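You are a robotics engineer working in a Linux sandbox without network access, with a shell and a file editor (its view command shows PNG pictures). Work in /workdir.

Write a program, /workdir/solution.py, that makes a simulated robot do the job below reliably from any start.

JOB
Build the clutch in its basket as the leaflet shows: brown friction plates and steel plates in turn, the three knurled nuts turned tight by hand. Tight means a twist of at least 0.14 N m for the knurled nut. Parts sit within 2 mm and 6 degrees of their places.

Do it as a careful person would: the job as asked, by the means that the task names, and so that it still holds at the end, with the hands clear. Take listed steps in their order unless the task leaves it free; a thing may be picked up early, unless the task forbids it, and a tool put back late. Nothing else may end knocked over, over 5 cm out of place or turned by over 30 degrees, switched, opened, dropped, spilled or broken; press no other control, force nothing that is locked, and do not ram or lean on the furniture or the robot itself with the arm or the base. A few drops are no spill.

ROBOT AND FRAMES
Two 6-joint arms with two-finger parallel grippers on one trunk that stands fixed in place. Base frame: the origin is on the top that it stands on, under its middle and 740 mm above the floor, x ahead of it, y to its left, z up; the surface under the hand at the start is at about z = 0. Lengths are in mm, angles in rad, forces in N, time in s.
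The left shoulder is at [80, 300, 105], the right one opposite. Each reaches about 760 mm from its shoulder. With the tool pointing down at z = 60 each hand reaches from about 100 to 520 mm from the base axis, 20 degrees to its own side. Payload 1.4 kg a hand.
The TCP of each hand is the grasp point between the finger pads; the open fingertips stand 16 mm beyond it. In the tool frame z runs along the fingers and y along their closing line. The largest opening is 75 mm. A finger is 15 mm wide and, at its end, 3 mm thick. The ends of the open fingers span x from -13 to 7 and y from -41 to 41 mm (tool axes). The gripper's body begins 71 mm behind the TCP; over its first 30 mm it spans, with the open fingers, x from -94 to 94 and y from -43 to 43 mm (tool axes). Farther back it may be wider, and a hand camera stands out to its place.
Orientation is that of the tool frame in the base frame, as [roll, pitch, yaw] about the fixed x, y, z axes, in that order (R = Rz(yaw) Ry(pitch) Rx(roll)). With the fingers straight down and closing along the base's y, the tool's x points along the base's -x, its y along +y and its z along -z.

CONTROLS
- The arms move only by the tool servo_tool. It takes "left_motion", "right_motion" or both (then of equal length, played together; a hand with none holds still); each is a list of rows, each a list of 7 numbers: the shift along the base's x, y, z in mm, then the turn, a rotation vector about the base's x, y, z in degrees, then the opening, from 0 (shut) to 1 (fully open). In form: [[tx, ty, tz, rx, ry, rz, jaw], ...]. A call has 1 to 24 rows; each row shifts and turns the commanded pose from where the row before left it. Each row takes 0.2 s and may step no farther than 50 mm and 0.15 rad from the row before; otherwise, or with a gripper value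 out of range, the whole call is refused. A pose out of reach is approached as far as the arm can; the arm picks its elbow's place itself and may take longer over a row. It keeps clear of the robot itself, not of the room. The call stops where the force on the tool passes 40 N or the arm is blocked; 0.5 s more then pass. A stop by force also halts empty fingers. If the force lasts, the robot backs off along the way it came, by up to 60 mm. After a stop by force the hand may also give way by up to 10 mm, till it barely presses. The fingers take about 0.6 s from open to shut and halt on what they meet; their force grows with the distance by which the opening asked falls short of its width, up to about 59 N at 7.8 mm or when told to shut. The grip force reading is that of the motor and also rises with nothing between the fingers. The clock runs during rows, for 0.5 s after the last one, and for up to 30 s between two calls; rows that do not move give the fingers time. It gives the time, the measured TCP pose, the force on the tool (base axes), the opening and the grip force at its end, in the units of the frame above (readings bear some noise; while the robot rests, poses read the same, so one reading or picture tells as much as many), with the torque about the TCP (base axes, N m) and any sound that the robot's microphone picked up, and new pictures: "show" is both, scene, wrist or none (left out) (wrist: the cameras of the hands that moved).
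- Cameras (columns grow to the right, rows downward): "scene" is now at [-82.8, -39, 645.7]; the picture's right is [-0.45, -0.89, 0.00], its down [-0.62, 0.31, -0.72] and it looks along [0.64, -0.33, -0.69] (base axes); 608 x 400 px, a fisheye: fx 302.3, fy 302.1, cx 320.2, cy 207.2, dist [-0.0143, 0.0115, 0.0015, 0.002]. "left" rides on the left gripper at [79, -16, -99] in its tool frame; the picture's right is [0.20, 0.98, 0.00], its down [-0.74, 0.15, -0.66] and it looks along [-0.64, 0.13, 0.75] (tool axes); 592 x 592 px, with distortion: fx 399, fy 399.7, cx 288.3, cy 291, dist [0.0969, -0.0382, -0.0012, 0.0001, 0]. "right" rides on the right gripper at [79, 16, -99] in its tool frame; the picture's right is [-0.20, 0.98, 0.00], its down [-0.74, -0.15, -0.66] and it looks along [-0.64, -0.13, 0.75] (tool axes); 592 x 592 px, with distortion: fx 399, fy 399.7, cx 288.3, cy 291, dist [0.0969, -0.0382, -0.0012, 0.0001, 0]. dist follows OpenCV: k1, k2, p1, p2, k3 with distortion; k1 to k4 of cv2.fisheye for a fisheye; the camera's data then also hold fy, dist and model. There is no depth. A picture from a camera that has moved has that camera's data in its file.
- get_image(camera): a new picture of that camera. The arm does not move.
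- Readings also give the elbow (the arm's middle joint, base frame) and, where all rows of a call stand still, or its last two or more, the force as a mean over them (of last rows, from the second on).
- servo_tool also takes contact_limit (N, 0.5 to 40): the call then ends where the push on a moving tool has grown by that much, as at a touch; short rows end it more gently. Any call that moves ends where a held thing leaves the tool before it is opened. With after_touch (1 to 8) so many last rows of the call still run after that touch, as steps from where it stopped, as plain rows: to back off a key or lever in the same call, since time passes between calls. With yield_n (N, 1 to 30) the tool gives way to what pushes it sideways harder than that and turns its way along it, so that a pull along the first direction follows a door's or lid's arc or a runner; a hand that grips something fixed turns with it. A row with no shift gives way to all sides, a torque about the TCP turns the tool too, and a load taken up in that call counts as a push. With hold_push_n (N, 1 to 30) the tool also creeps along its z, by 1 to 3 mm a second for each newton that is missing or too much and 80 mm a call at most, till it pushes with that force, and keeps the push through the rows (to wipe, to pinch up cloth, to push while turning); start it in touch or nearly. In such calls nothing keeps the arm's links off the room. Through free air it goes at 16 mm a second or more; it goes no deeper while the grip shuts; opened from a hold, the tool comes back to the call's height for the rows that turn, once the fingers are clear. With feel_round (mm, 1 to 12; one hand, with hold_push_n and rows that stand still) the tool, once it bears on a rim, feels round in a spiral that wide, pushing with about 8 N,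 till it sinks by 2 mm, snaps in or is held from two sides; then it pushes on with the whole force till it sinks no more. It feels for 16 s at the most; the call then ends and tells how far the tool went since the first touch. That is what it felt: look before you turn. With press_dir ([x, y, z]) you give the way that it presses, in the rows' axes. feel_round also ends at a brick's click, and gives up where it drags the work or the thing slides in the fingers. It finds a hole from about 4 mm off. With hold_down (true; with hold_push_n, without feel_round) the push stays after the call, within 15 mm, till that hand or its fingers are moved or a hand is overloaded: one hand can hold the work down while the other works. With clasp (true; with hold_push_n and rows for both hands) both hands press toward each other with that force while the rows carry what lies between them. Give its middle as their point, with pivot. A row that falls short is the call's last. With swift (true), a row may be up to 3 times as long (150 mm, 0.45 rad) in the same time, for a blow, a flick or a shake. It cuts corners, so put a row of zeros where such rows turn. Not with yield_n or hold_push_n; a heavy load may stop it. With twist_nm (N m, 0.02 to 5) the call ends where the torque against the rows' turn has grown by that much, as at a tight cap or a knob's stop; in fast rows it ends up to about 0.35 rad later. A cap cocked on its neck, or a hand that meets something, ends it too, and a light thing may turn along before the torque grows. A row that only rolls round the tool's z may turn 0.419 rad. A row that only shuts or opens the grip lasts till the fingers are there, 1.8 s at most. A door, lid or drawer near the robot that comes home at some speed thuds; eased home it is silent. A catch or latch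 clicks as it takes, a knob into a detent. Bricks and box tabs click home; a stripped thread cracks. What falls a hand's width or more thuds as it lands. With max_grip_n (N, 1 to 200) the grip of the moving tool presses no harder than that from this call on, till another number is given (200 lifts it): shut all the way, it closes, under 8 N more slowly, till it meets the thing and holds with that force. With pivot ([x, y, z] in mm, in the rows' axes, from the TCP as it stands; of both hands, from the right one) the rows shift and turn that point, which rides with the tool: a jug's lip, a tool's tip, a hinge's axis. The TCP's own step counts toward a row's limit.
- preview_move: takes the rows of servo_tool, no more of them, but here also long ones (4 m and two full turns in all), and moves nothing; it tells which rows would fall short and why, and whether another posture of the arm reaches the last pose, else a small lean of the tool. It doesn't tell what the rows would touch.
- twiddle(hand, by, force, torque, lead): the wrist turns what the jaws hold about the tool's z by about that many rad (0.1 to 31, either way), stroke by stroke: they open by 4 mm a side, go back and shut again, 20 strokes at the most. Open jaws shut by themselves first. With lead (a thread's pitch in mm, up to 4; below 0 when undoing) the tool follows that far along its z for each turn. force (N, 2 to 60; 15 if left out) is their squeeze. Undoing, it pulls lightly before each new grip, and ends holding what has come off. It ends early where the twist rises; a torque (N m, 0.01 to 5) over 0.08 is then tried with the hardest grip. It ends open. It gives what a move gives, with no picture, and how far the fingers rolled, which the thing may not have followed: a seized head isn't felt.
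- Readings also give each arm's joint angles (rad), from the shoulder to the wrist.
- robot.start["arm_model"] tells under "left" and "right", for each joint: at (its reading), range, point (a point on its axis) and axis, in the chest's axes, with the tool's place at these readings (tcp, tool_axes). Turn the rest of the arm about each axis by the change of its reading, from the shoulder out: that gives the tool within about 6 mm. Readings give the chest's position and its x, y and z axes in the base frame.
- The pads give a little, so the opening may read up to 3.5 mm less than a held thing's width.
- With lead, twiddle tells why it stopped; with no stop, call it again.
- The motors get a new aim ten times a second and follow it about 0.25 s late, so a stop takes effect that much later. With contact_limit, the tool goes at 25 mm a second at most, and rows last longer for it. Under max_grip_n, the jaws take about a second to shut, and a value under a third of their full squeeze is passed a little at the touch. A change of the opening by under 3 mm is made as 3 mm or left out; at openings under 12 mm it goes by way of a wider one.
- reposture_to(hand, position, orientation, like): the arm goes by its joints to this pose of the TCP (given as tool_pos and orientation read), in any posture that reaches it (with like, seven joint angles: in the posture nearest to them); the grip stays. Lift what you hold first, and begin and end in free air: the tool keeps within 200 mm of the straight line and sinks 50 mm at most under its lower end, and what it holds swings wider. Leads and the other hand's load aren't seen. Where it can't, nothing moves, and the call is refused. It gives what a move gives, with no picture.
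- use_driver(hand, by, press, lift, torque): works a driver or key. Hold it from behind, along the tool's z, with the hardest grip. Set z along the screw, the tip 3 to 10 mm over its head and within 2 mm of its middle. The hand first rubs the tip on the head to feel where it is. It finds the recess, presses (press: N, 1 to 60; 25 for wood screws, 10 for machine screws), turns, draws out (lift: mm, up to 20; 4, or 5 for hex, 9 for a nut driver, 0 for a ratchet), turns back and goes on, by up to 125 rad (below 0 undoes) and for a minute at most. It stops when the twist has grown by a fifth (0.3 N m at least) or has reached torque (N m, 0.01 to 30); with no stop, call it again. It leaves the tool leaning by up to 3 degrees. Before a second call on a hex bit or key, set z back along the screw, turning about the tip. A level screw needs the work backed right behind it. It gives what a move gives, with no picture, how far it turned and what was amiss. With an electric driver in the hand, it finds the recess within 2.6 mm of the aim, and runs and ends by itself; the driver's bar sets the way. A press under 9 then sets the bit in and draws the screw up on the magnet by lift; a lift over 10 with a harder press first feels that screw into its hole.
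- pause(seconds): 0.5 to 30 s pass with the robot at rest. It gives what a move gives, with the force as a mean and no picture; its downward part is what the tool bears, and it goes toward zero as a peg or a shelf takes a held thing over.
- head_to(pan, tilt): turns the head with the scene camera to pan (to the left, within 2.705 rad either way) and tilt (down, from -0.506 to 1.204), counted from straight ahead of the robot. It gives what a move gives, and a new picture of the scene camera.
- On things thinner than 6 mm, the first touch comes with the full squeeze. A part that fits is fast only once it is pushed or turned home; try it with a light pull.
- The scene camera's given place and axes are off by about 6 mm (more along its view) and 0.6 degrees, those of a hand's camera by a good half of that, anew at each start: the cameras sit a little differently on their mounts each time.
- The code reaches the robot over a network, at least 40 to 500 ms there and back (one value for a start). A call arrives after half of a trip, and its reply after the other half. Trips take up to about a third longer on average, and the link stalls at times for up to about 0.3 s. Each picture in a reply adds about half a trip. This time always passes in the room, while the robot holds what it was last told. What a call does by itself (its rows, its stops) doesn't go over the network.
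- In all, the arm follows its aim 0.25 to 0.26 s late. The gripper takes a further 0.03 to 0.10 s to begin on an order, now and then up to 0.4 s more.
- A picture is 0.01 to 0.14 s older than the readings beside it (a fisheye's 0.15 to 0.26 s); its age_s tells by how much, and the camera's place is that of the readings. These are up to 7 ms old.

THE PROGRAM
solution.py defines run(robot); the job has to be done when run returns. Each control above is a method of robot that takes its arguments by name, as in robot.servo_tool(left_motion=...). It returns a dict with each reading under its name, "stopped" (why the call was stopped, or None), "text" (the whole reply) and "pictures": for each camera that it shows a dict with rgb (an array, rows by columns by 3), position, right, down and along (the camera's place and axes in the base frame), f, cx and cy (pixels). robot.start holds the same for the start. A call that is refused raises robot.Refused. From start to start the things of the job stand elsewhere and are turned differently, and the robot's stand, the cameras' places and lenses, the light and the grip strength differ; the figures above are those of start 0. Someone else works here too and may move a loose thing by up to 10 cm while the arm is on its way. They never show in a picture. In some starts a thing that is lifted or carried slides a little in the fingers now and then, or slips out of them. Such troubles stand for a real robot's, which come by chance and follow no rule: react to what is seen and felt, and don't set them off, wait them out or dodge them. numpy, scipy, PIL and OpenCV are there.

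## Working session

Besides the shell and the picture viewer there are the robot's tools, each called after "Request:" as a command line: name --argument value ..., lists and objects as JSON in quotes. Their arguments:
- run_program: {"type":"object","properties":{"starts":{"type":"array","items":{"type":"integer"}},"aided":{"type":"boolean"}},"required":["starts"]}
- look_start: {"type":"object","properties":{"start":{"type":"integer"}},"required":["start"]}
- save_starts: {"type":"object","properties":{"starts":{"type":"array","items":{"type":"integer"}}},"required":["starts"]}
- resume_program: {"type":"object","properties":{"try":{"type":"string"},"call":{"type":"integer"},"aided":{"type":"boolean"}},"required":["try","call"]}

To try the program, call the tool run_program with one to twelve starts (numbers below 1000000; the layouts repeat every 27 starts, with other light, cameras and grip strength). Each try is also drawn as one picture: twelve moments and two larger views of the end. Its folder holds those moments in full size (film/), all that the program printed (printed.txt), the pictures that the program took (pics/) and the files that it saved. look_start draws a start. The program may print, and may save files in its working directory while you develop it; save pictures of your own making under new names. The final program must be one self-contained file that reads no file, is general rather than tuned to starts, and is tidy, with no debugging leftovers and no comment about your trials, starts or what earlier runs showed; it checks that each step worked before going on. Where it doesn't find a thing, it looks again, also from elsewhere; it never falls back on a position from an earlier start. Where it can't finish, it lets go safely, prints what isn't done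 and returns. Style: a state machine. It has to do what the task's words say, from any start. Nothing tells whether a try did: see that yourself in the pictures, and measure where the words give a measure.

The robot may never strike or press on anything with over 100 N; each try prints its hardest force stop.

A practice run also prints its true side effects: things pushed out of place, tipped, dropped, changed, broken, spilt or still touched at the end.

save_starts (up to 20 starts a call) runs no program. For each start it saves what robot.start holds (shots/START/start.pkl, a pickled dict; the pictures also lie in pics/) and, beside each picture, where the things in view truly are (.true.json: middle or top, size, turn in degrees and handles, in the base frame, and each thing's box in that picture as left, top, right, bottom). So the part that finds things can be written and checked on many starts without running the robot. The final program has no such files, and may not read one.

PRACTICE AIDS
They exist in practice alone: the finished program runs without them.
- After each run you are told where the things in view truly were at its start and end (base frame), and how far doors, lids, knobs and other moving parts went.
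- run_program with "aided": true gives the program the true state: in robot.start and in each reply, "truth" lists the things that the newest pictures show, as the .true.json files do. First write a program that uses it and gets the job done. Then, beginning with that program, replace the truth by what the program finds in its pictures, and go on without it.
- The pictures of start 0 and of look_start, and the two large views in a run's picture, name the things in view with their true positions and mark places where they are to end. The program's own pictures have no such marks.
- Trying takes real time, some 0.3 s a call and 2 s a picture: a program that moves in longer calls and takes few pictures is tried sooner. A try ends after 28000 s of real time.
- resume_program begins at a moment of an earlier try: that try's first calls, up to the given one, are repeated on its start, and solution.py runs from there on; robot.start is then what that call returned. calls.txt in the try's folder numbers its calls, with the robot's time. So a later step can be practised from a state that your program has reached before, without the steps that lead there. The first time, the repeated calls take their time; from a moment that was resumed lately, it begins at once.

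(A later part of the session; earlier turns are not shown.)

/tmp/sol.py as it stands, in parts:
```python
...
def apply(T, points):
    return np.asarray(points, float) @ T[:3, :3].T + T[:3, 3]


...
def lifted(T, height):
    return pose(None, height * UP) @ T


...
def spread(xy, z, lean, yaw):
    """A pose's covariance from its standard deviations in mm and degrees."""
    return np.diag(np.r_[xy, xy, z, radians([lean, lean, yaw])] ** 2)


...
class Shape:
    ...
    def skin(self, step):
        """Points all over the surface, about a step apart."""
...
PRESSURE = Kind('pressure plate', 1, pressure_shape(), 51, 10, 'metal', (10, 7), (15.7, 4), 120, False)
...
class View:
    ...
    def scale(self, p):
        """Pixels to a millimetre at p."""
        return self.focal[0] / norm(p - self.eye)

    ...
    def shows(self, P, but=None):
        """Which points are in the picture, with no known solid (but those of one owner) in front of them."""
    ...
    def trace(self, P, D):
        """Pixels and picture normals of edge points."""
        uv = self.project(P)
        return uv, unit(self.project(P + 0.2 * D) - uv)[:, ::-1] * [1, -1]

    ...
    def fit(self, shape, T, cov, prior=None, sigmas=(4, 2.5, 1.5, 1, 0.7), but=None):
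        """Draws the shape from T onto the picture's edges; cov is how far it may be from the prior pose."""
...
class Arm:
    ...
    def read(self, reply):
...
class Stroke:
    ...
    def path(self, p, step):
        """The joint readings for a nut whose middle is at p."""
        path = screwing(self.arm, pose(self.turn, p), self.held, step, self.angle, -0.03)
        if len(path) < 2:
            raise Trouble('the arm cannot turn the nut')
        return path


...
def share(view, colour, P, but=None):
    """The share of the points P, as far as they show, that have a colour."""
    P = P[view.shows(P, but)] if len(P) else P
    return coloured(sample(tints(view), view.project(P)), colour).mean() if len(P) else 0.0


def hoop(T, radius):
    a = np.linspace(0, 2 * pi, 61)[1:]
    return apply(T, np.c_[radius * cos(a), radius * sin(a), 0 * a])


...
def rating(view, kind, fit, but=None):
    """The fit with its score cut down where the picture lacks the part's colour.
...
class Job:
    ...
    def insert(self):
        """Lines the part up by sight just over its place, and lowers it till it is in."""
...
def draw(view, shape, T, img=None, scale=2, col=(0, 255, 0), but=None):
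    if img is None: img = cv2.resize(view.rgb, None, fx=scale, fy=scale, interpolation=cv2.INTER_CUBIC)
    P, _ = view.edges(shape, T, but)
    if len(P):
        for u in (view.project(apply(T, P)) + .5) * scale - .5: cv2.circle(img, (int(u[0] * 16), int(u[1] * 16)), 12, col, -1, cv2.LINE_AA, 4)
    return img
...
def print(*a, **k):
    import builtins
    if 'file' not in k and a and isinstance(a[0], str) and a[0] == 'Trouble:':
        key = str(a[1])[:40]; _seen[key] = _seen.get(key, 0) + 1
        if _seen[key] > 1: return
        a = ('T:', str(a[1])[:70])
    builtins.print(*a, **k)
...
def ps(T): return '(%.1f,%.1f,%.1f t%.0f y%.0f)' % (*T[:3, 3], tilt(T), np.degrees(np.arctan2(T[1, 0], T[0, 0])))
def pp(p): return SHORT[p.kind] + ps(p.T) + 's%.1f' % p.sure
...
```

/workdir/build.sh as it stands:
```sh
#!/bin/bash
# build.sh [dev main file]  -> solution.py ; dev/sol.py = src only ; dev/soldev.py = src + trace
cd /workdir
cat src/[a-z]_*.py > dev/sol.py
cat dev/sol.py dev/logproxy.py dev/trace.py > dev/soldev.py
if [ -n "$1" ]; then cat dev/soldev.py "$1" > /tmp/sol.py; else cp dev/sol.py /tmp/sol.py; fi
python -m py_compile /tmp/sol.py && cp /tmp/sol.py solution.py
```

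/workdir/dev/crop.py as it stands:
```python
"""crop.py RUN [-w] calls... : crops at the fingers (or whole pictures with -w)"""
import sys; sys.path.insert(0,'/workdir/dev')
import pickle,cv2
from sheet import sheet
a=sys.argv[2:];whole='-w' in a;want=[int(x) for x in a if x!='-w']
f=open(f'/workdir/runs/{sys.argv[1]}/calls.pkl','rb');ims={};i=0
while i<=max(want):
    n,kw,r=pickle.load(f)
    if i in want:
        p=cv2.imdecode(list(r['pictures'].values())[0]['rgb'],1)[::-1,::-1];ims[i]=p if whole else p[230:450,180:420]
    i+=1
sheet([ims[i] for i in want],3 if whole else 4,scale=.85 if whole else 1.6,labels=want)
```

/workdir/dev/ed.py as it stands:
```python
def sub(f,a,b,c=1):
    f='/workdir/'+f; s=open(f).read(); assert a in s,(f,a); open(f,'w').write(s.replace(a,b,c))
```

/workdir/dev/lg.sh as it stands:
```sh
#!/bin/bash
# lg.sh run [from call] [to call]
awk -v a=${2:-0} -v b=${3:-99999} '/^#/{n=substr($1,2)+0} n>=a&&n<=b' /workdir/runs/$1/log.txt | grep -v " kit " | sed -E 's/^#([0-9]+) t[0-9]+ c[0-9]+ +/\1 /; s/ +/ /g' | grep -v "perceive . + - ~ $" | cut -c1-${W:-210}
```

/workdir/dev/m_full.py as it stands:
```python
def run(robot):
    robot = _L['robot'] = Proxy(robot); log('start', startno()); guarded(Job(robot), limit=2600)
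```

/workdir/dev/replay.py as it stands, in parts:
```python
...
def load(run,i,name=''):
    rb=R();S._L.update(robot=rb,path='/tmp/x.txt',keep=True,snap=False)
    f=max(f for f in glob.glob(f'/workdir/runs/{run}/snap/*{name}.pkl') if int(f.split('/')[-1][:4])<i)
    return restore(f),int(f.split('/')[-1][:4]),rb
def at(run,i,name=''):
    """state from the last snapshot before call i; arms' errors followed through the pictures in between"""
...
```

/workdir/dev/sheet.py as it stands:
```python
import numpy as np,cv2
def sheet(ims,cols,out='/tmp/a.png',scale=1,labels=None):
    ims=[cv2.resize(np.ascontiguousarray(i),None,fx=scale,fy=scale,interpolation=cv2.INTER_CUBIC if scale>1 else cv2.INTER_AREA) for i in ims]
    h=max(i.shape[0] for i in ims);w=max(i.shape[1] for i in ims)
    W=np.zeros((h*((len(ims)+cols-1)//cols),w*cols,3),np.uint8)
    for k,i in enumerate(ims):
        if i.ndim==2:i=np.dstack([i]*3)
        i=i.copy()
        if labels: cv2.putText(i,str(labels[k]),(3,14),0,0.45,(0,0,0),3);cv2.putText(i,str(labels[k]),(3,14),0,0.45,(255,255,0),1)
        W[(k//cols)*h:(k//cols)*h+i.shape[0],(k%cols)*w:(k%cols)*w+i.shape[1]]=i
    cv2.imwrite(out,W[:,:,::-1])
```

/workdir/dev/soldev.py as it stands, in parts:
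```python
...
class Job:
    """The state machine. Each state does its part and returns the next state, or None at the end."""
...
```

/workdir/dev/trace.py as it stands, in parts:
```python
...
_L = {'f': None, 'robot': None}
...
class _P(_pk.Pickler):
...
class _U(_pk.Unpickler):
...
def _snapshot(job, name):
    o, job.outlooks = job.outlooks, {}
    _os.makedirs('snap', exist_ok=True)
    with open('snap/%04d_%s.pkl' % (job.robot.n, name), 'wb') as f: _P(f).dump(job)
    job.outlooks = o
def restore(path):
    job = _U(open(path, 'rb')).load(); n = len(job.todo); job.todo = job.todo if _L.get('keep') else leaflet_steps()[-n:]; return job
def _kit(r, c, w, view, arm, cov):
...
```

View /tmp/a.png

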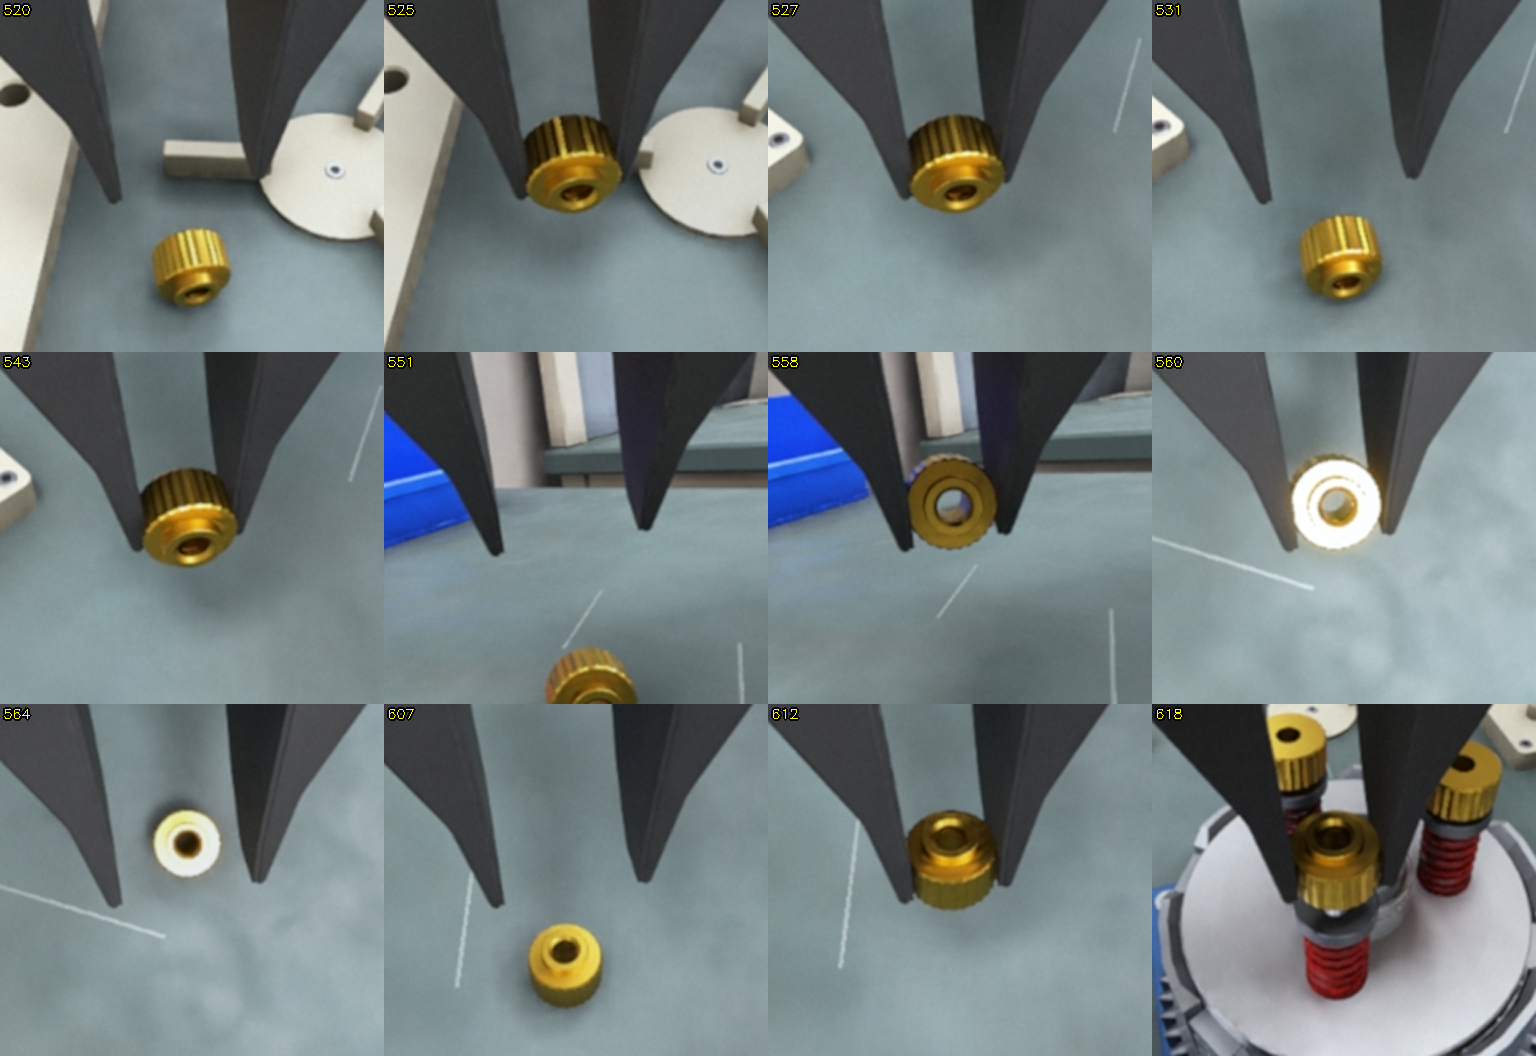

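```bash
cd /workdir && python - <<'E'
import sys; sys.path.insert(0,'dev')
from ed import sub
sub('dev/trace.py',"""    o, job.outlooks = job.outlooks, {}
    _os.makedirs('snap', exist_ok=True)
    with open('snap/%04d_%s.pkl' % (job.robot.n, name), 'wb') as f: _P(f).dump(job)
    job.outlooks = o""","""    o, m, job.outlooks, job.mishaps = job.outlooks, job.mishaps, {}, None
    _os.makedirs('snap', exist_ok=True)
    try:
        with open('snap/%04d_%s.pkl' % (job.robot.n, name), 'wb') as f: _P(f).dump(job)
    finally: job.outlooks, job.mishaps = o, m""")
sub('dev/trace.py',"""job = _U(open(path, 'rb')).load(); n""","""job = _U(open(path, 'rb')).load(); job.mishaps = Trouble, _L['robot'].Refused, LinAlgError, QhullError, cv2.error; n""")
E
./build.sh dev/m_full.py; cat dev/measure.py; ls runs/024_start174/snap | head -3; ls runs; df -h /workdir | tail -1
```

```text
from shape import *
def measure(build,par,views,Ts,free=None,sigmas=(4,3,2,1.5,1,.8,.7),masks=None,posefix=None,verbose=True,others=None):
    par=dict(par);free=[k for k in (free or par)];Ts=list(Ts);n=len(free);m=len(views)
    for sig in sigmas:
        S=build(par);Sp=[build({**par,k:par[k]+1e-3}) for k in free]
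        rows=[]
        for i,(v,T) in enumerate(zip(views,Ts)):
            P,uv,nn,idx=visible(v,S,T,others=others[i] if others else (),mask=masks[i] if masks else None)
            at,w=candidates(v,uv,nn,int(2.5*sig+2));J=np.zeros((len(P),n+6*m));J[:,n+6*i:n+6*i+6]=jac(v,T,P,nn)
            eye=inv(T)[:3,3];N=len(S.outline(eye)[0])
            for j,s in enumerate(Sp):
                Q=s.outline(eye)[0]
                if len(Q)==N: J[:,j]=np.clip(((v.pix(apply(T,Q[idx]))-uv)*nn).sum(1)*1e3,-20,20)
            rows.append((J,at,w))
        J,at,w=(np.vstack([r[k] for r in rows]) for k in range(3));d=np.zeros(n+6*m)
        info=np.diag([0.3]*n+(list(posefix) if posefix is not None else [1e-3]*3+[10.]*3)*m)
        for _ in range(10):
            goal,wt=assign(at,w,J@d,sig);W=wt/(2*sig*sig)
            d=np.linalg.solve(J.T@(J*W[:,None])+info,J.T@(W*goal))
        for j,k in enumerate(free): par[k]+=d[j]
        Ts=[nudge(T,d[n+6*i:n+6*i+6]) for i,T in enumerate(Ts)]
    if verbose: print('score %.3f'%wt.mean(),{k:round(float(v),2) for k,v in par.items()})
    return par,Ts
def darkmask(v):
    g=cv2.GaussianBlur(v.rgb.max(2),(0,0),1.5)<88
    n,l=cv2.connectedComponents(cv2.morphologyEx(g.astype(np.uint8),cv2.MORPH_OPEN,np.ones((5,5))))
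    m=np.isin(l,[k for k in set(l[480:].ravel()) if k]);m[:215]=0
    return cv2.dilate(m.astype(np.uint8),np.ones((7,7)))>0
0032_choose.pkl
0040_insert.pkl
0047_check.pkl
002_start1
004_start1
005_start1
006_start1
007_start1
007_start28
007_start55
008_start9
009_start1
010_start1
010_start28
010_start55
010_start9
011_start24
011_start7
012_start0
012_start1
012_start11
012_start12
012_start14
012_start15
012_start16
012_start19
012_start23
012_start4
012_start8
012_start9
013_start10
013_start11
013_start13
013_start18
013_start6
014_start11
014_start13
014_start2
014_start6
015_start13
016_start27
016_start29
016_start31
016_start33
016_start35
016_start40
016_start45
016_start53
017_start58
017_start61
017_start62
017_start63
017_start65
017_start66
017_start68
017_start69
017_start70
017_start73
017_start77
017_start82
018_start11
018_start12
018_start14
018_start15
018_start19
018_start23
018_start4
018_start7
018_start9
019_start100
019_start104
019_start109
019_start85
019_start88
019_start89
019_start90
019_start92
019_start93
019_start95
019_start96
019_start97
020_start108
020_start110
020_start111
020_start113
020_start114
020_start118
020_start121
020_start125
020_start126
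020_start128
020_start129
020_start130
021_start110
022_start110
023_start132
023_start133
023_start134
023_start139
023_start142
023_start144
023_start146
023_start147
023_start149
023_start150
023_start154
023_start158
024_start159
024_start166
024_start169
024_start171
024_start173
024_start174
024_start176
024_start177
024_start181
024_start185
024_start208
024_start235
/dev/vda        252G   17G   65G  21% /
```

```bash
cd /workdir && cat > dev/resnap.py <<'E'
"""resnap.py RUN last_call : replays a run with the code as built (must be the run's) and writes its snapshots again"""
import sys,os,pickle; sys.path.insert(0,'/workdir/dev')
import soldev as S; from soldev import *
run,last=sys.argv[1],int(sys.argv[2]); os.chdir('/workdir/runs/'+run)
f=open('calls.pkl','rb')
class Done(BaseException): pass
class Rb:
    class Refused(Exception): pass
    def __init__(s): s.n=0; s.start=s.last=pickle.load(f)[2]
    def __getattr__(s,name):
        def call(**kw):
            s.n+=1
            if s.n>last: raise Done
            try: nm,k,r=pickle.load(f)
            except EOFError: raise Done
            assert nm==name and k.keys()==kw.keys(),(s.n,nm,name)
            for h in ('left_motion','right_motion'):
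                if h in k and (len(k[h])!=len(kw[h]) or abs(np.array(k[h])-kw[h]).max()>.01): sys.stderr.write('diverged at %d\n'%s.n); raise Done
            if isinstance(r,str): raise s.Refused(r)
            if r.get('pictures'): r['pictures']={c:{**v,'rgb':cv2.imdecode(v['rgb'],1)} for c,v in r['pictures'].items()}
            s.last=r; return r
        return call
rb=Rb(); S._L.update(robot=rb,path='/tmp/resnap_%s.txt'%run)
try: Job(rb).run()
except Done: pass
sys.stderr.write('%s reached %d\n'%(run,rb.n))
E
cp dev/soldev.py /tmp/soldev_024.py; (python dev/resnap.py 024_start174 700; python dev/resnap.py 024_start208 140) > /tmp/o1.txt 2>&1 &
(python dev/resnap.py 024_start235 700; python dev/resnap.py 024_start176 900) > /tmp/o2.txt 2>&1 &
sleep 2; cd /workdir; W=230 dev/lg.sh 024_start208 0 95 | grep -v "snapshot\|weigh" | head -90
```

```text
0 start 208
0 == prepare 
10 perceive r + S(30.2,-165.1,12.7 t0 y20)s1.5 S(-110.0,-305.5,12.7 t0 y4)s1.0 PP(71.3,-376.3,14.3 t8 y92)s0.9 F(-110.9,-165.2,15.4 t1 y55)s0.8 - ~ 
12 perceive r + S(30.0,164.9,13.6 t1 y12)s1.5 F(30.4,305.2,13.1 t0 y42)s1.1 nut(115.0,33.5,7.0 t0 y0)s1.1 ret(134.1,215.0,22.0 t0 y0)s1.3 ret(134.1,164.9,22.0 t0 y0)s1.2 - ~ 
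14 perceive r + F(-109.6,305.2,13.2 t0 y48)s1.1 F(-148.2,130.2,3.0 t2 y53)s0.9 - ~ 
16 perceive r + spr(205.7,348.5,13.9 t1 y-0)s1.2 spr(-10.2,476.3,14.0 t0 y0)s1.1 spr(70.4,453.4,14.0 t0 y0)s1.4 - ~ 
18 perceive r + PP(69.3,-372.9,17.3 t8 y93)s1.5 nut(217.8,-260.7,7.0 t0 y-0)s1.0 nut(145.8,-223.9,19.0 t0 y-0)s1.0 pin(169.6,-358.7,9.7 t54 y142)s1.0 - PP(71.3,-376.3,14.3 t8 y92)s0.9 ~ 
22 perceive r + bear(-196.0,-74.2,5.0 t1 y-0)s1.4 - ~ F(-110.5,-166.3,13.5 t0 y55)s1.1
26 perceive r + - ~ spr(202.6,346.7,13.9 t1 y-1)s1.4
30 perceive r + - ~ nut(217.3,-261.1,7.0 t0 y0)s0.9
36 == choose todo19
36 == inspect F(30.4,305.2,13.1 t0 y42)s1.1 
36 plan F(30.4,305.2,13.1 t0 y42)s1.1 r cost 3.8 slant 0 w19 held [ 0.5 -48. 12. ] q [1.14 0.6 1.41 1.07 1.53 0.65] -> seat (0.0,0.0,64.0 t0 y-0)
38 perceive r + ret(134.8,115.2,22.0 t1 y0)s1.2 - ret(134.1,164.9,22.0 t0 y0)s1.2 ~ 
38 == grasp F(30.2,304.7,13.3 t0 y42)s2.0TRUE(30.4,304.8,14.0 t0 y-108 z[12.0, 15.0]) 
41 grip 0 -> 18.2 tool (44.8,349.9,22.4 t180 y162)
43 == carry 
44 == insert 
50 grip 28 -> 28.3 tool (-0.0,47.9,75.0 t180 y178)
51 == check 
52 seated F 0.57 n0 (0.5,0.0,37.5 t0 y0) off [0.5 0.0 -0.5|-0.2 -0.2 0.2] TRUE(-0.0,-0.0,38.0 t0 y-90 z[36.0, 39.0]) turn 0.1
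52 == choose todo18
52 == inspect S(30.5,165.0,12.5 t0 y12)s0.9TRUE(30.4,164.8,13.0 t0 y-78 z[12.0, 14.0]) 
54 perceive r + ret(134.6,165.2,22.0 t0 y-0)s1.7 - ~ 
54 plan S(30.1,165.0,13.5 t0 y12)s2.2 r cost 1.8 slant 0 w16 held [ 0.5 -43. 15.3] q [0.78 0.49 1.58 1.02 1.53 0.3 ] -> seat (0.0,0.0,60.5 t0 y0)
56 == grasp S(30.2,164.9,13.9 t1 y12)s2.0TRUE(30.4,164.8,13.0 t0 y-78 z[12.0, 14.0]) 
59 grip 0 -> 14.6 tool (44.1,206.2,26.6 t180 y162)
61 == carry 
62 == insert 
68 grip 25 -> 24.7 tool (0.7,43.4,75.6 t179 y-180)
69 == check 
70 seated S 0.65 n0 (0.7,0.1,40.1 t0 y0) off [0.7 0.1 -0.4|0.1 0.4 0.2] TRUE(-0.0,-0.0,40.0 t0 y-60 z[39.0, 41.0]) turn 0.1
70 == choose todo17
70 == inspect F(-110.5,-166.3,13.5 t0 y55)s1.1TRUE(-111.0,-166.2,14.0 t0 y-96 z[12.0, 15.0]) 
70 plan F(-110.5,-166.3,13.5 t0 y55)s1.1 r cost 2.1 slant 0 w69 held [ 0.5 0. 12. ] q [-0.39 0.64 1.37 1.09 1.56 1. ] -> seat (0.0,0.0,64.0 t0 y-60)
72 == grasp F(-110.8,-166.1,13.4 t0 y55)s2.2TRUE(-111.0,-166.2,14.0 t0 y-96 z[12.0, 15.0]) 
76 grip 75 -> 68.8 tool (-110.8,-166.5,24.9 t180 y55)
78 == carry 
79 == insert 
85 grip 61 -> 60.8 tool (-1.3,-0.4,74.5 t180 y120)
86 == check 
87 seated F 0.57 n0 (0.6,-0.2,42.6 t0 y0) off [0.6 -0.2 -0.4|-0.2 -0.2 0.2] TRUE(0.7,-0.7,43.0 t0 y-30 z[41.0, 44.0]) turn 0.2
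87 == choose todo16
87 == inspect S(30.2,-165.1,12.7 t0 y20)s1.5TRUE(29.7,-165.5,13.0 t0 y-70 z[12.0, 14.0]) 
87 plan S(30.2,-165.1,12.7 t0 y20)s1.5 r cost 2.2 slant 0 w16 held [ 0.5 43. 12. ] q [-0.16 0.92 0.88 1.3 1.56 0.79] -> seat (0.0,0.0,63.5 t0 y0)
89 perceive r + - PP(70.4,-373.1,15.7 t8 y93)s1.3 ~ 
89 == grasp S(30.1,-165.3,12.8 t0 y20)s2.2TRUE(29.7,-165.5,13.0 t0 y-70 z[12.0, 14.0]) 
95 grip 0 -> 14.8 tool (-12.2,-158.6,24.3 t180 y80)
```

```bash
cd /workdir && W=200 dev/lg.sh 024_start235 | grep -v "snapshot" | grep -n "pin\|rak\|TROUBLE" | cut -d: -f2- | head -90
```

```text
19 perceive r + pin(175.6,-360.1,6.3 t90 y-149)s1.6 - ~ PP(69.6,-374.3,15.3 t7 y92)s1.5
21 perceive r + nut(220.2,-260.4,7.0 t0 y0)s1.7 nut(146.6,-224.4,19.0 t0 y-0)s1.7 - ~ pin(175.2,-357.2,6.3 t90 y-145)s1.4
120 !! TROUBLE the fingers did not get round the steel plate
159 perceive r + - ~ PP(70.2,-373.1,16.4 t7 y92)s2.1 pin(176.6,-359.8,6.3 t90 y-153)s1.3
207 == inspect pin(176.6,-359.8,6.3 t90 y-153)s1.3TRUE none 
207 plan pin(176.6,-359.8,6.3 t90 y-153)s1.3 None
209 plan pin(175.4,-360.5,6.3 t90 y-157)s1.7 None
209 == make_room pin(175.4,-360.5,6.3 t90 y-157)s1.7TRUE(174.7,-359.9,7.0 t90 y91 z[-1.0, 16.0]) 
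209 == rake pin(175.4,-360.5,6.3 t90 y-157)s1.7TRUE(174.7,-359.9,7.0 t90 y91 z[-1.0, 16.0]) 
209 raking None
209 !! TROUBLE there is no way to take the lifter pin
209 == inspect pin(175.4,-360.5,6.3 t90 y-157)s1.7TRUE(174.7,-359.9,7.0 t90 y91 z[-1.0, 16.0]) 
209 plan pin(175.4,-360.5,6.3 t90 y-157)s1.7 None
212 plan pin(176.7,-359.9,6.3 t91 y-167)s1.6 None
212 == make_room pin(176.7,-359.9,6.3 t91 y-167)s1.6TRUE(174.7,-359.9,7.0 t90 y91 z[-1.0, 16.0]) 
212 == rake pin(176.7,-359.9,6.3 t91 y-167)s1.6TRUE(174.7,-359.9,7.0 t90 y91 z[-1.0, 16.0]) 
212 raking None
212 !! TROUBLE there is no way to take the lifter pin
212 == inspect pin(176.7,-359.9,6.3 t91 y-167)s1.6TRUE(174.7,-359.9,7.0 t90 y91 z[-1.0, 16.0]) 
212 plan pin(176.7,-359.9,6.3 t91 y-167)s1.6 None
215 plan pin(175.4,-360.7,6.3 t91 y-168)s1.7 None
215 == make_room pin(175.4,-360.7,6.3 t91 y-168)s1.7TRUE(174.7,-359.9,7.0 t90 y91 z[-1.0, 16.0]) 
215 == rake pin(175.4,-360.7,6.3 t91 y-168)s1.7TRUE(174.7,-359.9,7.0 t90 y91 z[-1.0, 16.0]) 
215 raking None
215 !! TROUBLE there is no way to take the lifter pin
215 == inspect pin(175.4,-360.7,6.3 t91 y-168)s1.7TRUE(174.7,-359.9,7.0 t90 y91 z[-1.0, 16.0]) 
215 plan pin(175.4,-360.7,6.3 t91 y-168)s1.7 None
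217 plan pin(175.5,-360.6,6.3 t91 y-168)s1.7 None
217 == make_room pin(175.5,-360.6,6.3 t91 y-168)s1.7TRUE(174.7,-359.9,7.0 t90 y91 z[-1.0, 16.0]) 
217 == rake pin(175.5,-360.6,6.3 t91 y-168)s1.7TRUE(174.7,-359.9,7.0 t90 y91 z[-1.0, 16.0]) 
217 raking None
217 !! TROUBLE there is no way to take the lifter pin
```

```bash
cd /workdir && W=190 dev/lg.sh 024_start176 | grep -v "snapshot" | grep "pin\|rak\|TROUBLE" | head -90
```

```text
19 perceive r + pin(185.6,-297.3,10.2 t1 y-0)s1.8 - ~ 
234 !! TROUBLE the release bearing does not go into its place
237 !! TROUBLE the right arm did not get through: row 1 (row 1: joint 4 at its end (1 is at the shoulder); short by 10.0 mm and 0.017 rad)
266 == inspect pin(185.9,-298.3,10.2 t1 y0)s1.5TRUE none 
266 plan pin(185.9,-298.3,10.2 t1 y0)s1.5 None
269 plan pin(185.9,-298.2,10.2 t1 y1)s1.7 None
269 == make_room pin(185.9,-298.2,10.2 t1 y1)s1.7TRUE(186.0,-297.7,10.0 t0 y129 z[0.0, 21.0]) 
269 plan- pin(185.9,-298.2,10.2 t1 y1)s1.7 None
269 == rake pin(185.9,-298.2,10.2 t1 y1)s1.7TRUE(186.0,-297.7,10.0 t0 y129 z[0.0, 21.0]) 
269 raking ('(189.8,-300.8,27.3 t124 y30)', '(171.9,-235.2,27.3 t124 y30)', array([-0.01, 1.18, 0.79, 0.26, 1.76, 1.69]))
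275 == inspect pin(168.1,-232.6,10.2 t1 y1)s0.0TRUE(169.7,-250.3,10.0 t0 y129 z[0.0, 21.0]) 
277 perceive r + pin(169.8,-250.6,10.2 t1 y0)s1.8 - pin(168.1,-232.6,10.2 t1 y1)s0.0 ~ nut(217.2,-249.6,7.0 t1 y-1)s1.7
277 == inspect pin(169.8,-250.6,10.2 t1 y0)s1.8TRUE(169.7,-250.3,10.0 t0 y129 z[0.0, 21.0]) 
277 plan pin(169.8,-250.6,10.2 t1 y0)s1.8 None
279 plan pin(170.0,-249.7,10.2 t1 y0)s1.9 None
279 == make_room pin(170.0,-249.7,10.2 t1 y0)s1.9TRUE(169.7,-250.3,10.0 t0 y129 z[0.0, 21.0]) 
279 plan- pin(170.0,-249.7,10.2 t1 y0)s1.9 None
279 == rake pin(170.0,-249.7,10.2 t1 y0)s1.9TRUE(169.7,-250.3,10.0 t0 y129 z[0.0, 21.0]) 
279 raking ('(174.0,-253.8,27.2 t130 y25)', '(170.5,-160.8,27.2 t130 y25)', array([0.05, 1. , 1.07, 0.29, 1.86, 1.82]))
285 == inspect pin(166.4,-156.8,10.2 t1 y0)s0.0TRUE(204.4,-159.1,8.0 t90 y13 z[-1.0, 16.0]) 
288 perceive r + - pin(166.4,-156.8,10.2 t1 y0)s0.0 ~ 
306 perceive r + pin(206.0,-157.3,7.5 t90 y37)s1.0 - ret(211.1,-160.7,2.0 t0 y0)s1.1 ~ 
306 == inspect pin(206.0,-157.3,7.5 t90 y37)s1.0TRUE(206.5,-158.4,8.0 t90 y-169 z[0.0, 15.0]) 
306 plan pin(206.0,-157.3,7.5 t90 y37)s1.0 None
308 perceive r + pin(205.8,-157.9,7.4 t89 y106)s2.2 - pin(206.0,-157.3,7.5 t90 y37)s1.0 ~ 
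308 == inspect pin(205.8,-157.9,7.4 t89 y106)s2.2TRUE(206.5,-158.4,8.0 t90 y-169 z[0.0, 15.0]) 
308 plan pin(205.8,-157.9,7.4 t89 y106)s2.2 None
310 plan pin(207.0,-159.4,7.4 t89 y105)s1.9 None
310 == make_room pin(207.0,-159.4,7.4 t89 y105)s1.9TRUE(206.5,-158.4,8.0 t90 y-169 z[0.0, 15.0]) 
310 == rake pin(207.0,-159.4,7.4 t89 y105)s1.9TRUE(206.5,-158.4,8.0 t90 y-169 z[0.0, 15.0]) 
310 raking None
310 !! TROUBLE there is no way to take the lifter pin
310 == inspect pin(207.0,-159.4,7.4 t89 y105)s1.9TRUE(206.5,-158.4,8.0 t90 y-169 z[0.0, 15.0]) 
310 plan pin(207.0,-159.4,7.4 t89 y105)s1.9 None
312 perceive r + - pin(207.0,-159.4,7.4 t89 y105)s1.9 ~ 
```

```bash
cd /workdir && W=190 dev/lg.sh 024_start181 | grep -v "snapshot" | grep "== rake\|raking\|TROUBLE\|grasp pin" | head -70
```

```text
89 !! TROUBLE the fingers did not get round the steel plate
289 == rake pin(174.9,-357.0,7.5 t90 y-178)s1.7TRUE(174.7,-359.9,7.0 t90 y91 z[-1.0, 16.0]) 
289 raking ('(177.6,-364.5,19.7 t124 y26)', '(176.0,-350.7,22.5 t124 y26)', array([-0.09, 1.33, 0.53, 0.27, 1.75, 1.68]))
299 == rake pin(174.3,-353.5,7.5 t89 y-1)s1.7TRUE(174.7,-357.1,7.0 t90 y93 z[-3.0, 18.0]) 
299 raking ('(176.9,-361.7,19.0 t124 y19)', '(177.3,-347.7,22.0 t124 y19)', array([-0.06, 1.3 , 0.59, 0.26, 1.88, 1.78]))
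310 == rake pin(174.7,-350.0,7.5 t90 y15)s1.7TRUE(175.4,-353.6,7.0 t90 y96 z[-3.0, 18.0]) 
310 raking ('(177.5,-356.8,18.8 t124 y12)', '(175.3,-343.0,21.9 t124 y12)', array([-0.02, 1.32, 0.53, 0.34, 2.01, 1.89]))
321 == rake pin(176.2,-352.2,4.5 t86 y-37)s1.7TRUE(175.4,-353.6,7.0 t90 y96 z[-3.0, 18.0]) 
321 raking None
321 !! TROUBLE there is no way to take the lifter pin
324 == rake pin(176.3,-352.5,7.0 t86 y-37)s1.5TRUE(175.4,-353.6,7.0 t90 y96 z[-3.0, 18.0]) 
324 raking ('(179.8,-359.8,19.2 t124 y27)', '(177.3,-346.0,22.1 t124 y27)', array([-0.09, 1.3 , 0.57, 0.25, 1.75, 1.68]))
333 == rake pin(173.0,-347.8,8.6 t86 y-41)s1.5TRUE(173.9,-349.3,7.0 t90 y98 z[-1.0, 16.0]) 
333 raking ('(176.7,-355.3,20.1 t124 y19)', '(175.8,-341.6,23.1 t124 y19)', array([-0.05, 1.26, 0.65, 0.24, 1.88, 1.78]))
342 == rake pin(172.3,-344.6,8.6 t86 y-42)s1.6TRUE(173.2,-345.8,8.0 t90 y99 z[-1.0, 17.0]) 
342 raking ('(175.9,-352.3,20.1 t124 y19)', '(175.2,-338.6,23.1 t124 y19)', array([-0.05, 1.24, 0.7 , 0.22, 1.88, 1.78]))
352 == rake pin(170.3,-340.9,8.7 t86 y-41)s1.5TRUE(171.1,-342.2,8.0 t90 y99 z[-3.0, 18.0]) 
352 raking ('(174.1,-348.3,20.1 t124 y19)', '(173.1,-334.7,23.1 t124 y19)', array([-0.05, 1.2 , 0.76, 0.18, 1.88, 1.78]))
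361 == rake pin(169.5,-336.4,8.7 t86 y-43)s1.5TRUE(170.4,-337.3,8.0 t90 y98 z[-2.0, 17.0]) 
361 raking ('(173.2,-344.0,20.1 t124 y19)', '(172.3,-330.3,23.1 t124 y19)', array([-0.04, 1.18, 0.82, 0.15, 1.89, 1.78]))
371 == rake pin(166.9,-331.4,8.6 t87 y-43)s1.5TRUE(167.6,-331.6,7.0 t90 y-81 z[-1.0, 16.0]) 
371 raking ('(174.0,-345.1,18.5 t124 y42)', '(168.9,-321.7,23.2 t124 y42)', array([-0.14, 1.24, 0.7 , 0.17, 1.48, 1.49]))
380 == rake pin(167.1,-323.3,8.6 t87 y-37)s1.3TRUE(168.3,-323.9,7.0 t90 y-71 z[-1.0, 16.0]) 
380 raking ('(174.6,-329.9,22.1 t130 y-107)', '(157.1,-331.2,23.1 t130 y-107)', array([-0.09, 1.23, 0.61, 0.45, 1.13, -1.99]))
395 == rake pin(167.7,-322.1,7.5 t90 y-148)s1.5TRUE(168.3,-322.4,7.0 t90 y-58 z[-1.0, 16.0]) 
395 raking ('(176.9,-333.3,18.6 t124 y-107)', '(160.4,-321.9,21.8 t124 y-107)', array([-0.1 , 1.17, 0.83, 0.19, 1.09, -1.95]))
411 == rake pin(165.7,-317.9,7.5 t91 y-127)s1.9TRUE(166.2,-318.9,7.0 t90 y-32 z[-1.0, 16.0]) 
411 raking ('(173.8,-321.5,17.9 t130 y43)', '(175.7,-296.5,21.1 t130 y43)', array([-0.12, 1.19, 0.72, 0.3 , 1.5 , 1.5 ]))
421 == rake pin(167.2,-301.2,7.4 t91 y-120)s2.0TRUE(166.2,-301.9,7.0 t90 y-27 z[-1.0, 16.0]) 
421 raking ('(174.7,-302.5,19.0 t130 y44)', '(180.9,-256.3,22.8 t130 y44)', array([-0.1 , 1.1 , 0.9 , 0.22, 1.49, 1.5 ]))
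431 == rake pin(169.3,-267.3,7.5 t90 y-113)s2.0TRUE(169.0,-268.0,7.0 t90 y-36 z[-1.0, 16.0]) 
431 raking ('(176.5,-275.1,16.5 t130 y-134)', '(175.3,-248.2,21.1 t130 y-134)', array([ 0.09, 1.01, 1.09, 0.13, 1.62, -1.54]))
443 == rake pin(171.7,-252.4,7.5 t91 y-132)s1.9TRUE(171.8,-252.4,8.0 t90 y-41 z[-3.0, 18.0]) 
443 raking ('(179.1,-261.7,15.0 t136 y-133)', '(176.9,-239.9,20.8 t136 y-133)', array([ 0.1 , 1.04, 0.97, 0.32, 1.61, -1.54]))
464 == rake pin(170.0,-239.4,7.5 t90 y-135)s1.9TRUE(170.4,-239.7,7.0 t90 y-43 z[-1.0, 16.0]) 
464 raking ('(172.0,-243.9,20.3 t136 y-132)', '(170.8,-234.6,23.0 t136 y-132)', array([ 0.12, 0.94, 1.14, 0.24, 1.61, -1.54]))
474 == rake pin(168.2,-235.3,7.4 t90 y-133)s1.9TRUE(167.6,-235.5,7.0 t90 y-222 z[-1.0, 16.0]) 
474 raking None
474 !! TROUBLE there is no way to take the lifter pin
477 == rake pin(168.2,-235.3,7.4 t90 y-133)s1.9TRUE(167.6,-235.5,7.0 t90 y-222 z[-1.0, 16.0]) 
477 raking None
477 !! TROUBLE there is no way to take the lifter pin
498 == rake pin(167.9,-234.8,7.4 t91 y-131)s1.7TRUE(167.6,-235.5,7.0 t90 y-222 z[-1.0, 16.0]) 
498 raking ('(179.3,-247.2,12.8 t130 y-132)', '(174.5,-208.5,21.1 t130 y-132)', array([ 0.13, 0.94, 1.25, 0.03, 1.62, -1.54]))
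505 == rake pin(166.5,-209.3,7.4 t91 y-128)s1.9TRUE(166.2,-210.0,7.0 t90 y-219 z[-3.0, 18.0]) 
505 raking ('(178.0,-220.7,13.1 t130 y-130)', '(172.4,-182.9,21.1 t130 y-130)', array([ 0.16, 0.86, 1.39, -0.03, 1.62, -1.54]))
516 == rake pin(161.9,-185.2,7.5 t90 y-137)s1.3TRUE(164.8,-184.6,7.0 t90 y-197 z[-1.0, 16.0]) 
516 raking ('(172.4,-198.0,13.5 t130 y-129)', '(161.2,-171.8,21.1 t130 y-129)', array([ 0.18, 0.79, 1.51, -0.1 , 1.62, -1.54]))
525 == rake pin(164.2,-168.6,7.4 t90 y-107)s1.8TRUE(164.0,-169.7,7.0 t90 y-198 z[-3.0, 18.0]) 
525 raking ('(172.3,-174.0,17.0 t130 y-127)', '(170.8,-127.1,21.1 t130 y-127)', array([ 0.22, 0.74, 1.6 , -0.12, 1.63, -1.53]))
535 == rake pin(164.4,-128.2,7.4 t90 y-108)s2.2TRUE(164.0,-128.7,7.0 t90 y-198 z[-3.0, 18.0]) 
535 raking ('(174.6,-134.0,15.1 t136 y-124)', '(167.2,-85.5,22.9 t136 y-124)', array([ 0.28, 0.69, 1.61, 0.02, 1.61, -1.53]))
545 == grasp pin(163.6,-88.7,7.4 t90 y-102)s1.9TRUE(164.0,-89.1,7.0 t90 y-191 z[-1.0, 16.0]) 
562 == grasp pin(-190.0,-90.6,7.5 t90 y-68)s2.1TRUE(-189.5,-90.5,7.0 t90 y-68 z[-3.0, 18.0]) 
566 !! TROUBLE the fingers did not get round the lifter pin
570 == grasp pin(-189.6,-89.5,7.5 t90 y-67)s2.4TRUE(-189.5,-90.5,7.0 t90 y-68 z[-3.0, 18.0]) 
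588 == grasp pin(-271.7,-91.7,10.3 t0 y-159)s2.1TRUE(-271.5,-91.9,10.0 t0 y73 z[0.0, 21.0]) 
889 == rake nut(218.9,-262.3,6.5 t1 y-4)s1.9TRUE(26.2,-0.7,100.0 t0 y-166 z[93.0, 107.0]) 
889 raking ('(227.1,-266.7,20.2 t130 y49)', '(183.2,-228.8,20.2 t130 y49)', array([-0.01, 1.19, 0.72, 0.3 , 1.49, 1.5 ]))
```

```bash
cd /workdir && sleep 100; cat /tmp/o1.txt /tmp/o2.txt; W=200 dev/lg.sh 024_start208 140 1100 | grep -v "snapshot\|weigh\|== choose\|== search" | head -50
```

```text
diverged at 169
024_start174 reached 169
024_start208 reached 141
diverged at 220
024_start235 reached 220
T: the fingers did not get round the steel plate
T: there is no way to take the lifter pin
141 grip 25 -> 24.7 tool (1.9,-45.9,75.1 t179 y-180)
142 == check 
143 seated S 0.68 n0 (0.1,-0.6,50.8 t0 y0) off [0.1 -0.6 0.3|-0.0 0.3 0.0] TRUE(-0.7,-0.7,51.0 t0 y90 z[50.0, 52.0]) turn 0.2
143 == inspect F(-148.2,130.2,2.9 t2 y53)s1.1TRUE(-148.5,130.1,3.0 t2 y-97 z[-1.0, 8.0]) 
143 plan F(-148.2,130.2,2.9 t2 y53)s1.1 r cost 4.9 slant 0 w19 held [ 0.5 48. 14.9] q [ 0.52 -0.1 2.35 0.83 1.52 -1.2 ] -> seat (0.0,0.0,61.0 t0 y0)
145 == grasp F(-148.5,130.6,4.1 t2 y53)s1.9TRUE(-148.5,130.1,3.0 t2 y-97 z[-1.0, 8.0]) 
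148 grip 0 -> 17.7 tool (-110.0,102.7,18.2 t178 y-127)
150 == carry 
151 == insert 
157 grip 28 -> 27.7 tool (1.1,-48.5,74.5 t179 y-178)
158 == check 
159 seated F 0.62 n0 (0.6,-0.1,53.0 t0 y0) off [0.6 -0.1 -0.0|0.3 -0.2 -0.0] TRUE(0.7,-0.7,53.0 t0 y-150 z[52.0, 55.0]) turn 0.2
163 perceive r + pin(175.4,-358.5,7.5 t90 y162)s1.2 - pin(168.3,-358.8,10.0 t51 y143)s1.2 ~ nut(219.7,-261.7,7.0 t0 y-0)s1.6
165 perceive r + - nut(115.2,33.8,7.0 t0 y-0)s1.3 ~ 
169 perceive r + - ~ spr(-10.4,473.5,14.0 t0 y-0)s1.4 spr(69.4,451.0,14.0 t1 y0)s1.4
1093 == finish 
1094 parts S(0.9,0.1,45.0 t0 y0)s2.0 S(0.1,-0.6,50.8 t0 y0)s2.1 F(0.6,-0.2,42.6 t0 y0)s2.0 S(0.7,0.1,40.1 t0 y0)s1.9 F(0.5,0.0,37.5 t0 y0)s1.9 F(0.8,-0.1,47.8 t0 y0)s2.1 F(0.6,-0.1,53.0 t0 y0)s2.1 spr
```

```bash
cd /workdir && sed -i 's/abs(np.array(k\[h\])-kw\[h\]).max()>.01/abs(np.array(k[h])-kw[h]).max()>3/' dev/resnap.py; (python dev/resnap.py 024_start174 700 > /tmp/o3.txt 2>&1 &) ; python dev/crop.py 024_start208 -w 10 18 89 163 165 167; cat /tmp/o2.txt
```

```text
diverged at 220
024_start235 reached 220
T: the fingers did not get round the steel plate
T: there is no way to take the lifter pin
```

View /tmp/a.png

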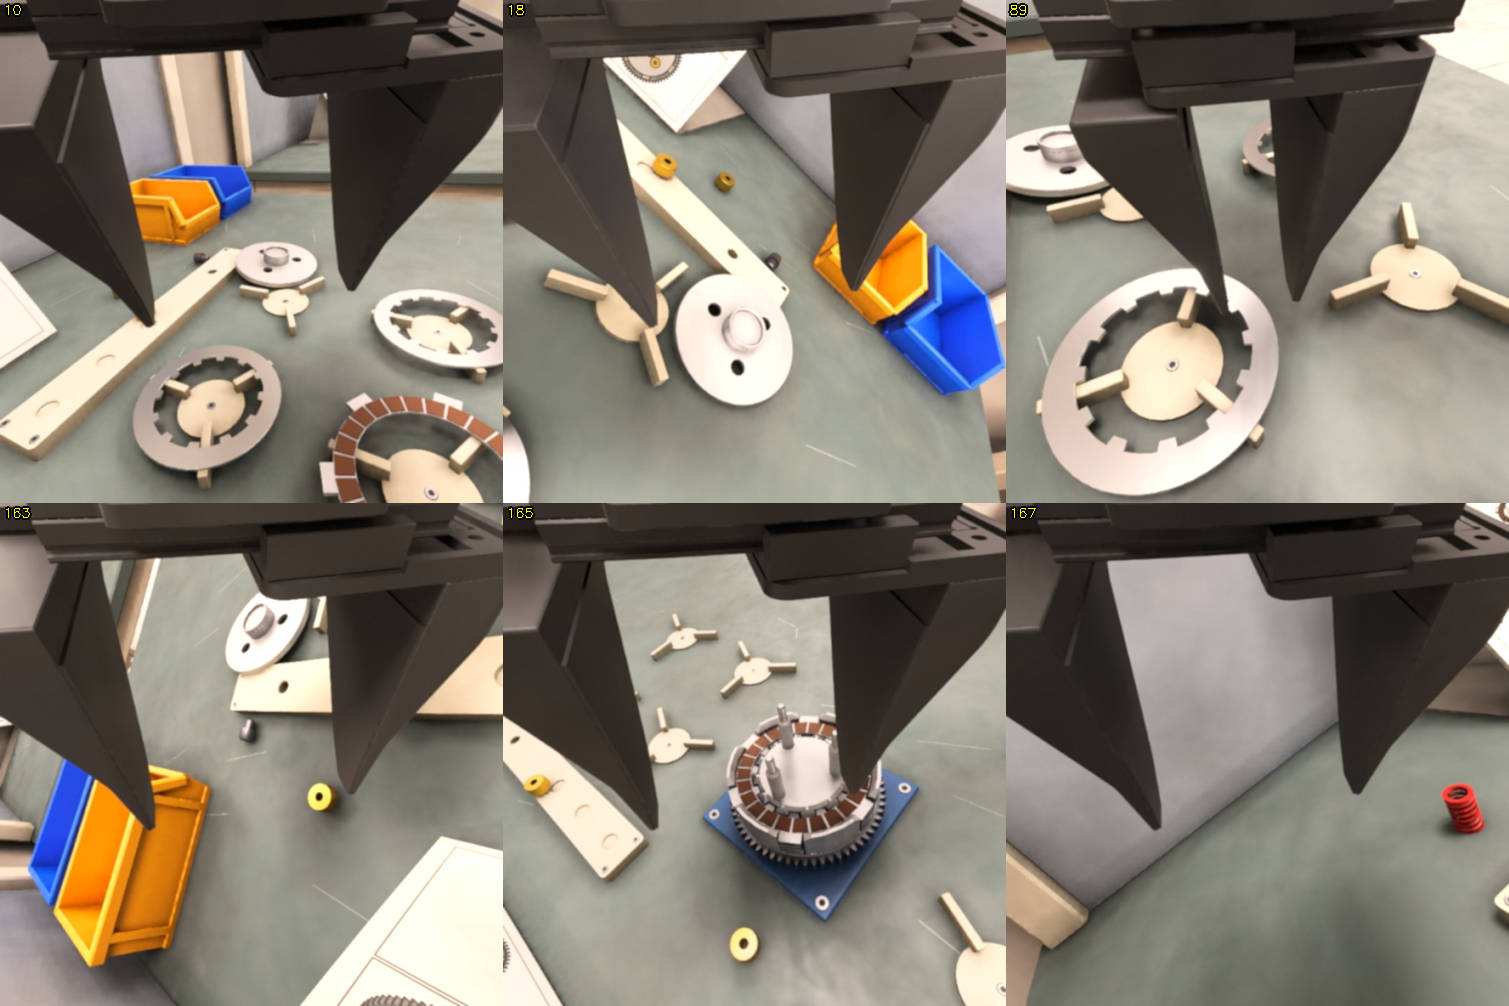

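```bash
cd /workdir && grep -v "snapshot\|== choose" runs/024_start208/log.txt | awk '/^#/{n=substr($1,2)+0} n>=160' | cut -c1-120 | head -40; grep -c "== search" runs/024_start208/log.txt; grep "perceive" runs/024_start208/log.txt | awk '{print $5}' | sort | uniq -c; grep "perceive" runs/024_start208/log.txt | tail -5; cat /tmp/o2.txt /tmp/o3.txt
```

```text
#161 t371 c76    kit 0.57 n1890 shift -0.4 -1.3 0.3
#161 t371 c77    perceive r +  -  ~ 
#161 t371 c77 == search  
#163 t378 c77    kit 0.55 n178 shift 0.6 1.6 1.1
#163 t378 c80    perceive r + pin(175.4,-358.5,7.5 t90 y162)s1.2 - pin(168.3,-358.8,10.0 t51 y143)s1.2 ~ nut(219.7,-261.
#163 t378 c80 == search  
#165 t386 c81    kit 0.55 n2186 shift 1.3 1.6 0.7
#165 t386 c82    perceive r +  - nut(115.2,33.8,7.0 t0 y-0)s1.3 ~ 
#165 t386 c82 == search  
#167 t392 c82    kit 0.00 n0 shift 0.0 0.0 0.0
#167 t392 c83    perceive r +  -  ~ 
#167 t392 c83 == search  
#169 t398 c83    kit 0.70 n65 shift -0.2 0.0 0.4
#169 t398 c85    perceive r +  -  ~ spr(-10.4,473.5,14.0 t0 y-0)s1.4 spr(69.4,451.0,14.0 t1 y0)s1.4
#169 t398 c85 == search  
#171 t403 c85    kit 0.70 n65 shift -0.5 0.2 0.6
#171 t403 c87    perceive r +  -  ~ 
#171 t403 c87 == search  
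#173 t407 c87    kit 0.70 n65 shift -0.4 0.3 0.6
#173 t407 c91    perceive r +  -  ~ 
#173 t407 c91 == search  
#175 t413 c91    kit 0.71 n66 shift -0.7 0.4 0.5
#175 t413 c93    perceive r +  -  ~ 
#175 t413 c93 == search  
#177 t418 c93    kit 0.71 n64 shift -0.6 0.4 0.6
#177 t418 c96    perceive r +  -  ~ 
#177 t418 c96 == search  
#179 t423 c96    kit 0.71 n65 shift -0.2 -0.1 0.6
#179 t423 c98    perceive r +  -  ~ 
#179 t423 c98 == search  
#181 t428 c98    kit 0.70 n66 shift -0.6 0.2 0.6
#181 t428 c101    perceive r +  -  ~ 
#181 t428 c101 == search  
#183 t432 c101    kit 0.71 n65 shift -0.2 -0.2 0.5
#183 t432 c103    perceive r +  -  ~ 
#183 t432 c103 == search  
#185 t437 c103    kit 0.71 n65 shift -0.2 0.1 0.7
#185 t437 c106    perceive r +  -  ~ 
#185 t437 c106 == search  
#187 t442 c106    kit 0.71 n64 shift -0.4 0.3 0.6
467
    489 r
#1085 t2582 c1217    perceive r +  -  ~ 
#1087 t2588 c1220    perceive r +  -  ~ 
#1089 t2593 c1222    perceive r +  -  ~ 
#1091 t2597 c1225    perceive r +  -  ~ 
#1093 t2602 c1228    perceive r +  -  ~ 
diverged at 220
024_start235 reached 220
T: the fingers did not get round the steel plate
T: there is no way to take the lifter pin
```

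```bash
cd /workdir && sleep 60; cat /tmp/o2.txt /tmp/o3.txt; cat > /tmp/b1.py <<'E'
import sys; sys.path.insert(0,'/workdir/dev')
from replay import *
job,view,arm=at('024_start208',89)
w=job.world
p=[p for p in w.parts if p.kind is PRESSURE][0]
print(pp(p), view.scale(p.p), view.shows(apply(p.T,p.kind.shape.skin(4)),p).mean())
cov=spread(3,2,4,4)
f=view.fit(p.kind.shape,p.T,cov,but=p); print(f.score,f.count,ps(f.T), rating(view,p.kind,f,p).score)
face=hoop(lifted(f.T,-4),45); print([ (c,share(view,c,face,p)) for c in('brown','table','metal')])
img=draw(view,p.kind.shape,p.T,but=p,col=(255,0,0)); img=draw(view,p.kind.shape,f.T,img,but=p)
cv2.imwrite('/tmp/a.png',img[::-1,::-1,::-1][100:700,:700])
E
python /tmp/b1.py
```

```text
diverged at 220
024_start235 reached 220
T: the fingers did not get round the steel plate
T: there is no way to take the lifter pin
diverged at 291
024_start176 reached 291
T: the release bearing does not go into its place
T: the right arm did not get through: row 1 (row 1: joint 4 at its end (1
diverged at 171
024_start174 reached 171
PP(70.4,-373.1,15.7 t8 y93)s1.3 1.2008737717136009 0.8531513970110461
0.3820810929131717 416 (70.6,-376.7,14.7 t7 y92) 0.1293197545244581
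[('brown', np.float64(0.0)), ('table', np.float64(0.6410256410256411)), ('metal', np.float64(0.358974358974359))]
```

```bash
cd /workdir && python - <<'E'
import re
s=open('dev/resnap.py').read()
s=s.replace("rb=Rb();","_sn=S._snapshot\ndef sn(job,name): _sn(job,name); job.outlooks={}\nif run.startswith('024'): S._snapshot=sn\nrb=Rb();")
open('dev/resnap.py','w').write(s)
E
(python dev/resnap.py 024_start174 700 > /tmp/o3.txt 2>&1; python dev/resnap.py 024_start235 260 >> /tmp/o3.txt 2>&1) & (python dev/resnap.py 024_start176 330 > /tmp/o2.txt 2>&1 ; python dev/resnap.py 024_start181 600 >> /tmp/o2.txt 2>&1) ; wait; cat /tmp/o2.txt /tmp/o3.txt
```

```text
024_start176 reached 331
T: the release bearing does not go into its place
T: the right arm did not get through: row 1 (row 1: joint 4 at its end (1
T: there is no way to take the lifter pin
024_start181 reached 601
T: the fingers did not get round the steel plate
T: there is no way to take the lifter pin
T: the fingers did not get round the lifter pin
024_start174 reached 701
T: the nut is not to be seen on its stud
T: the nut has not taken its thread
024_start235 reached 261
T: the fingers did not get round the steel plate
T: there is no way to take the lifter pin
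```

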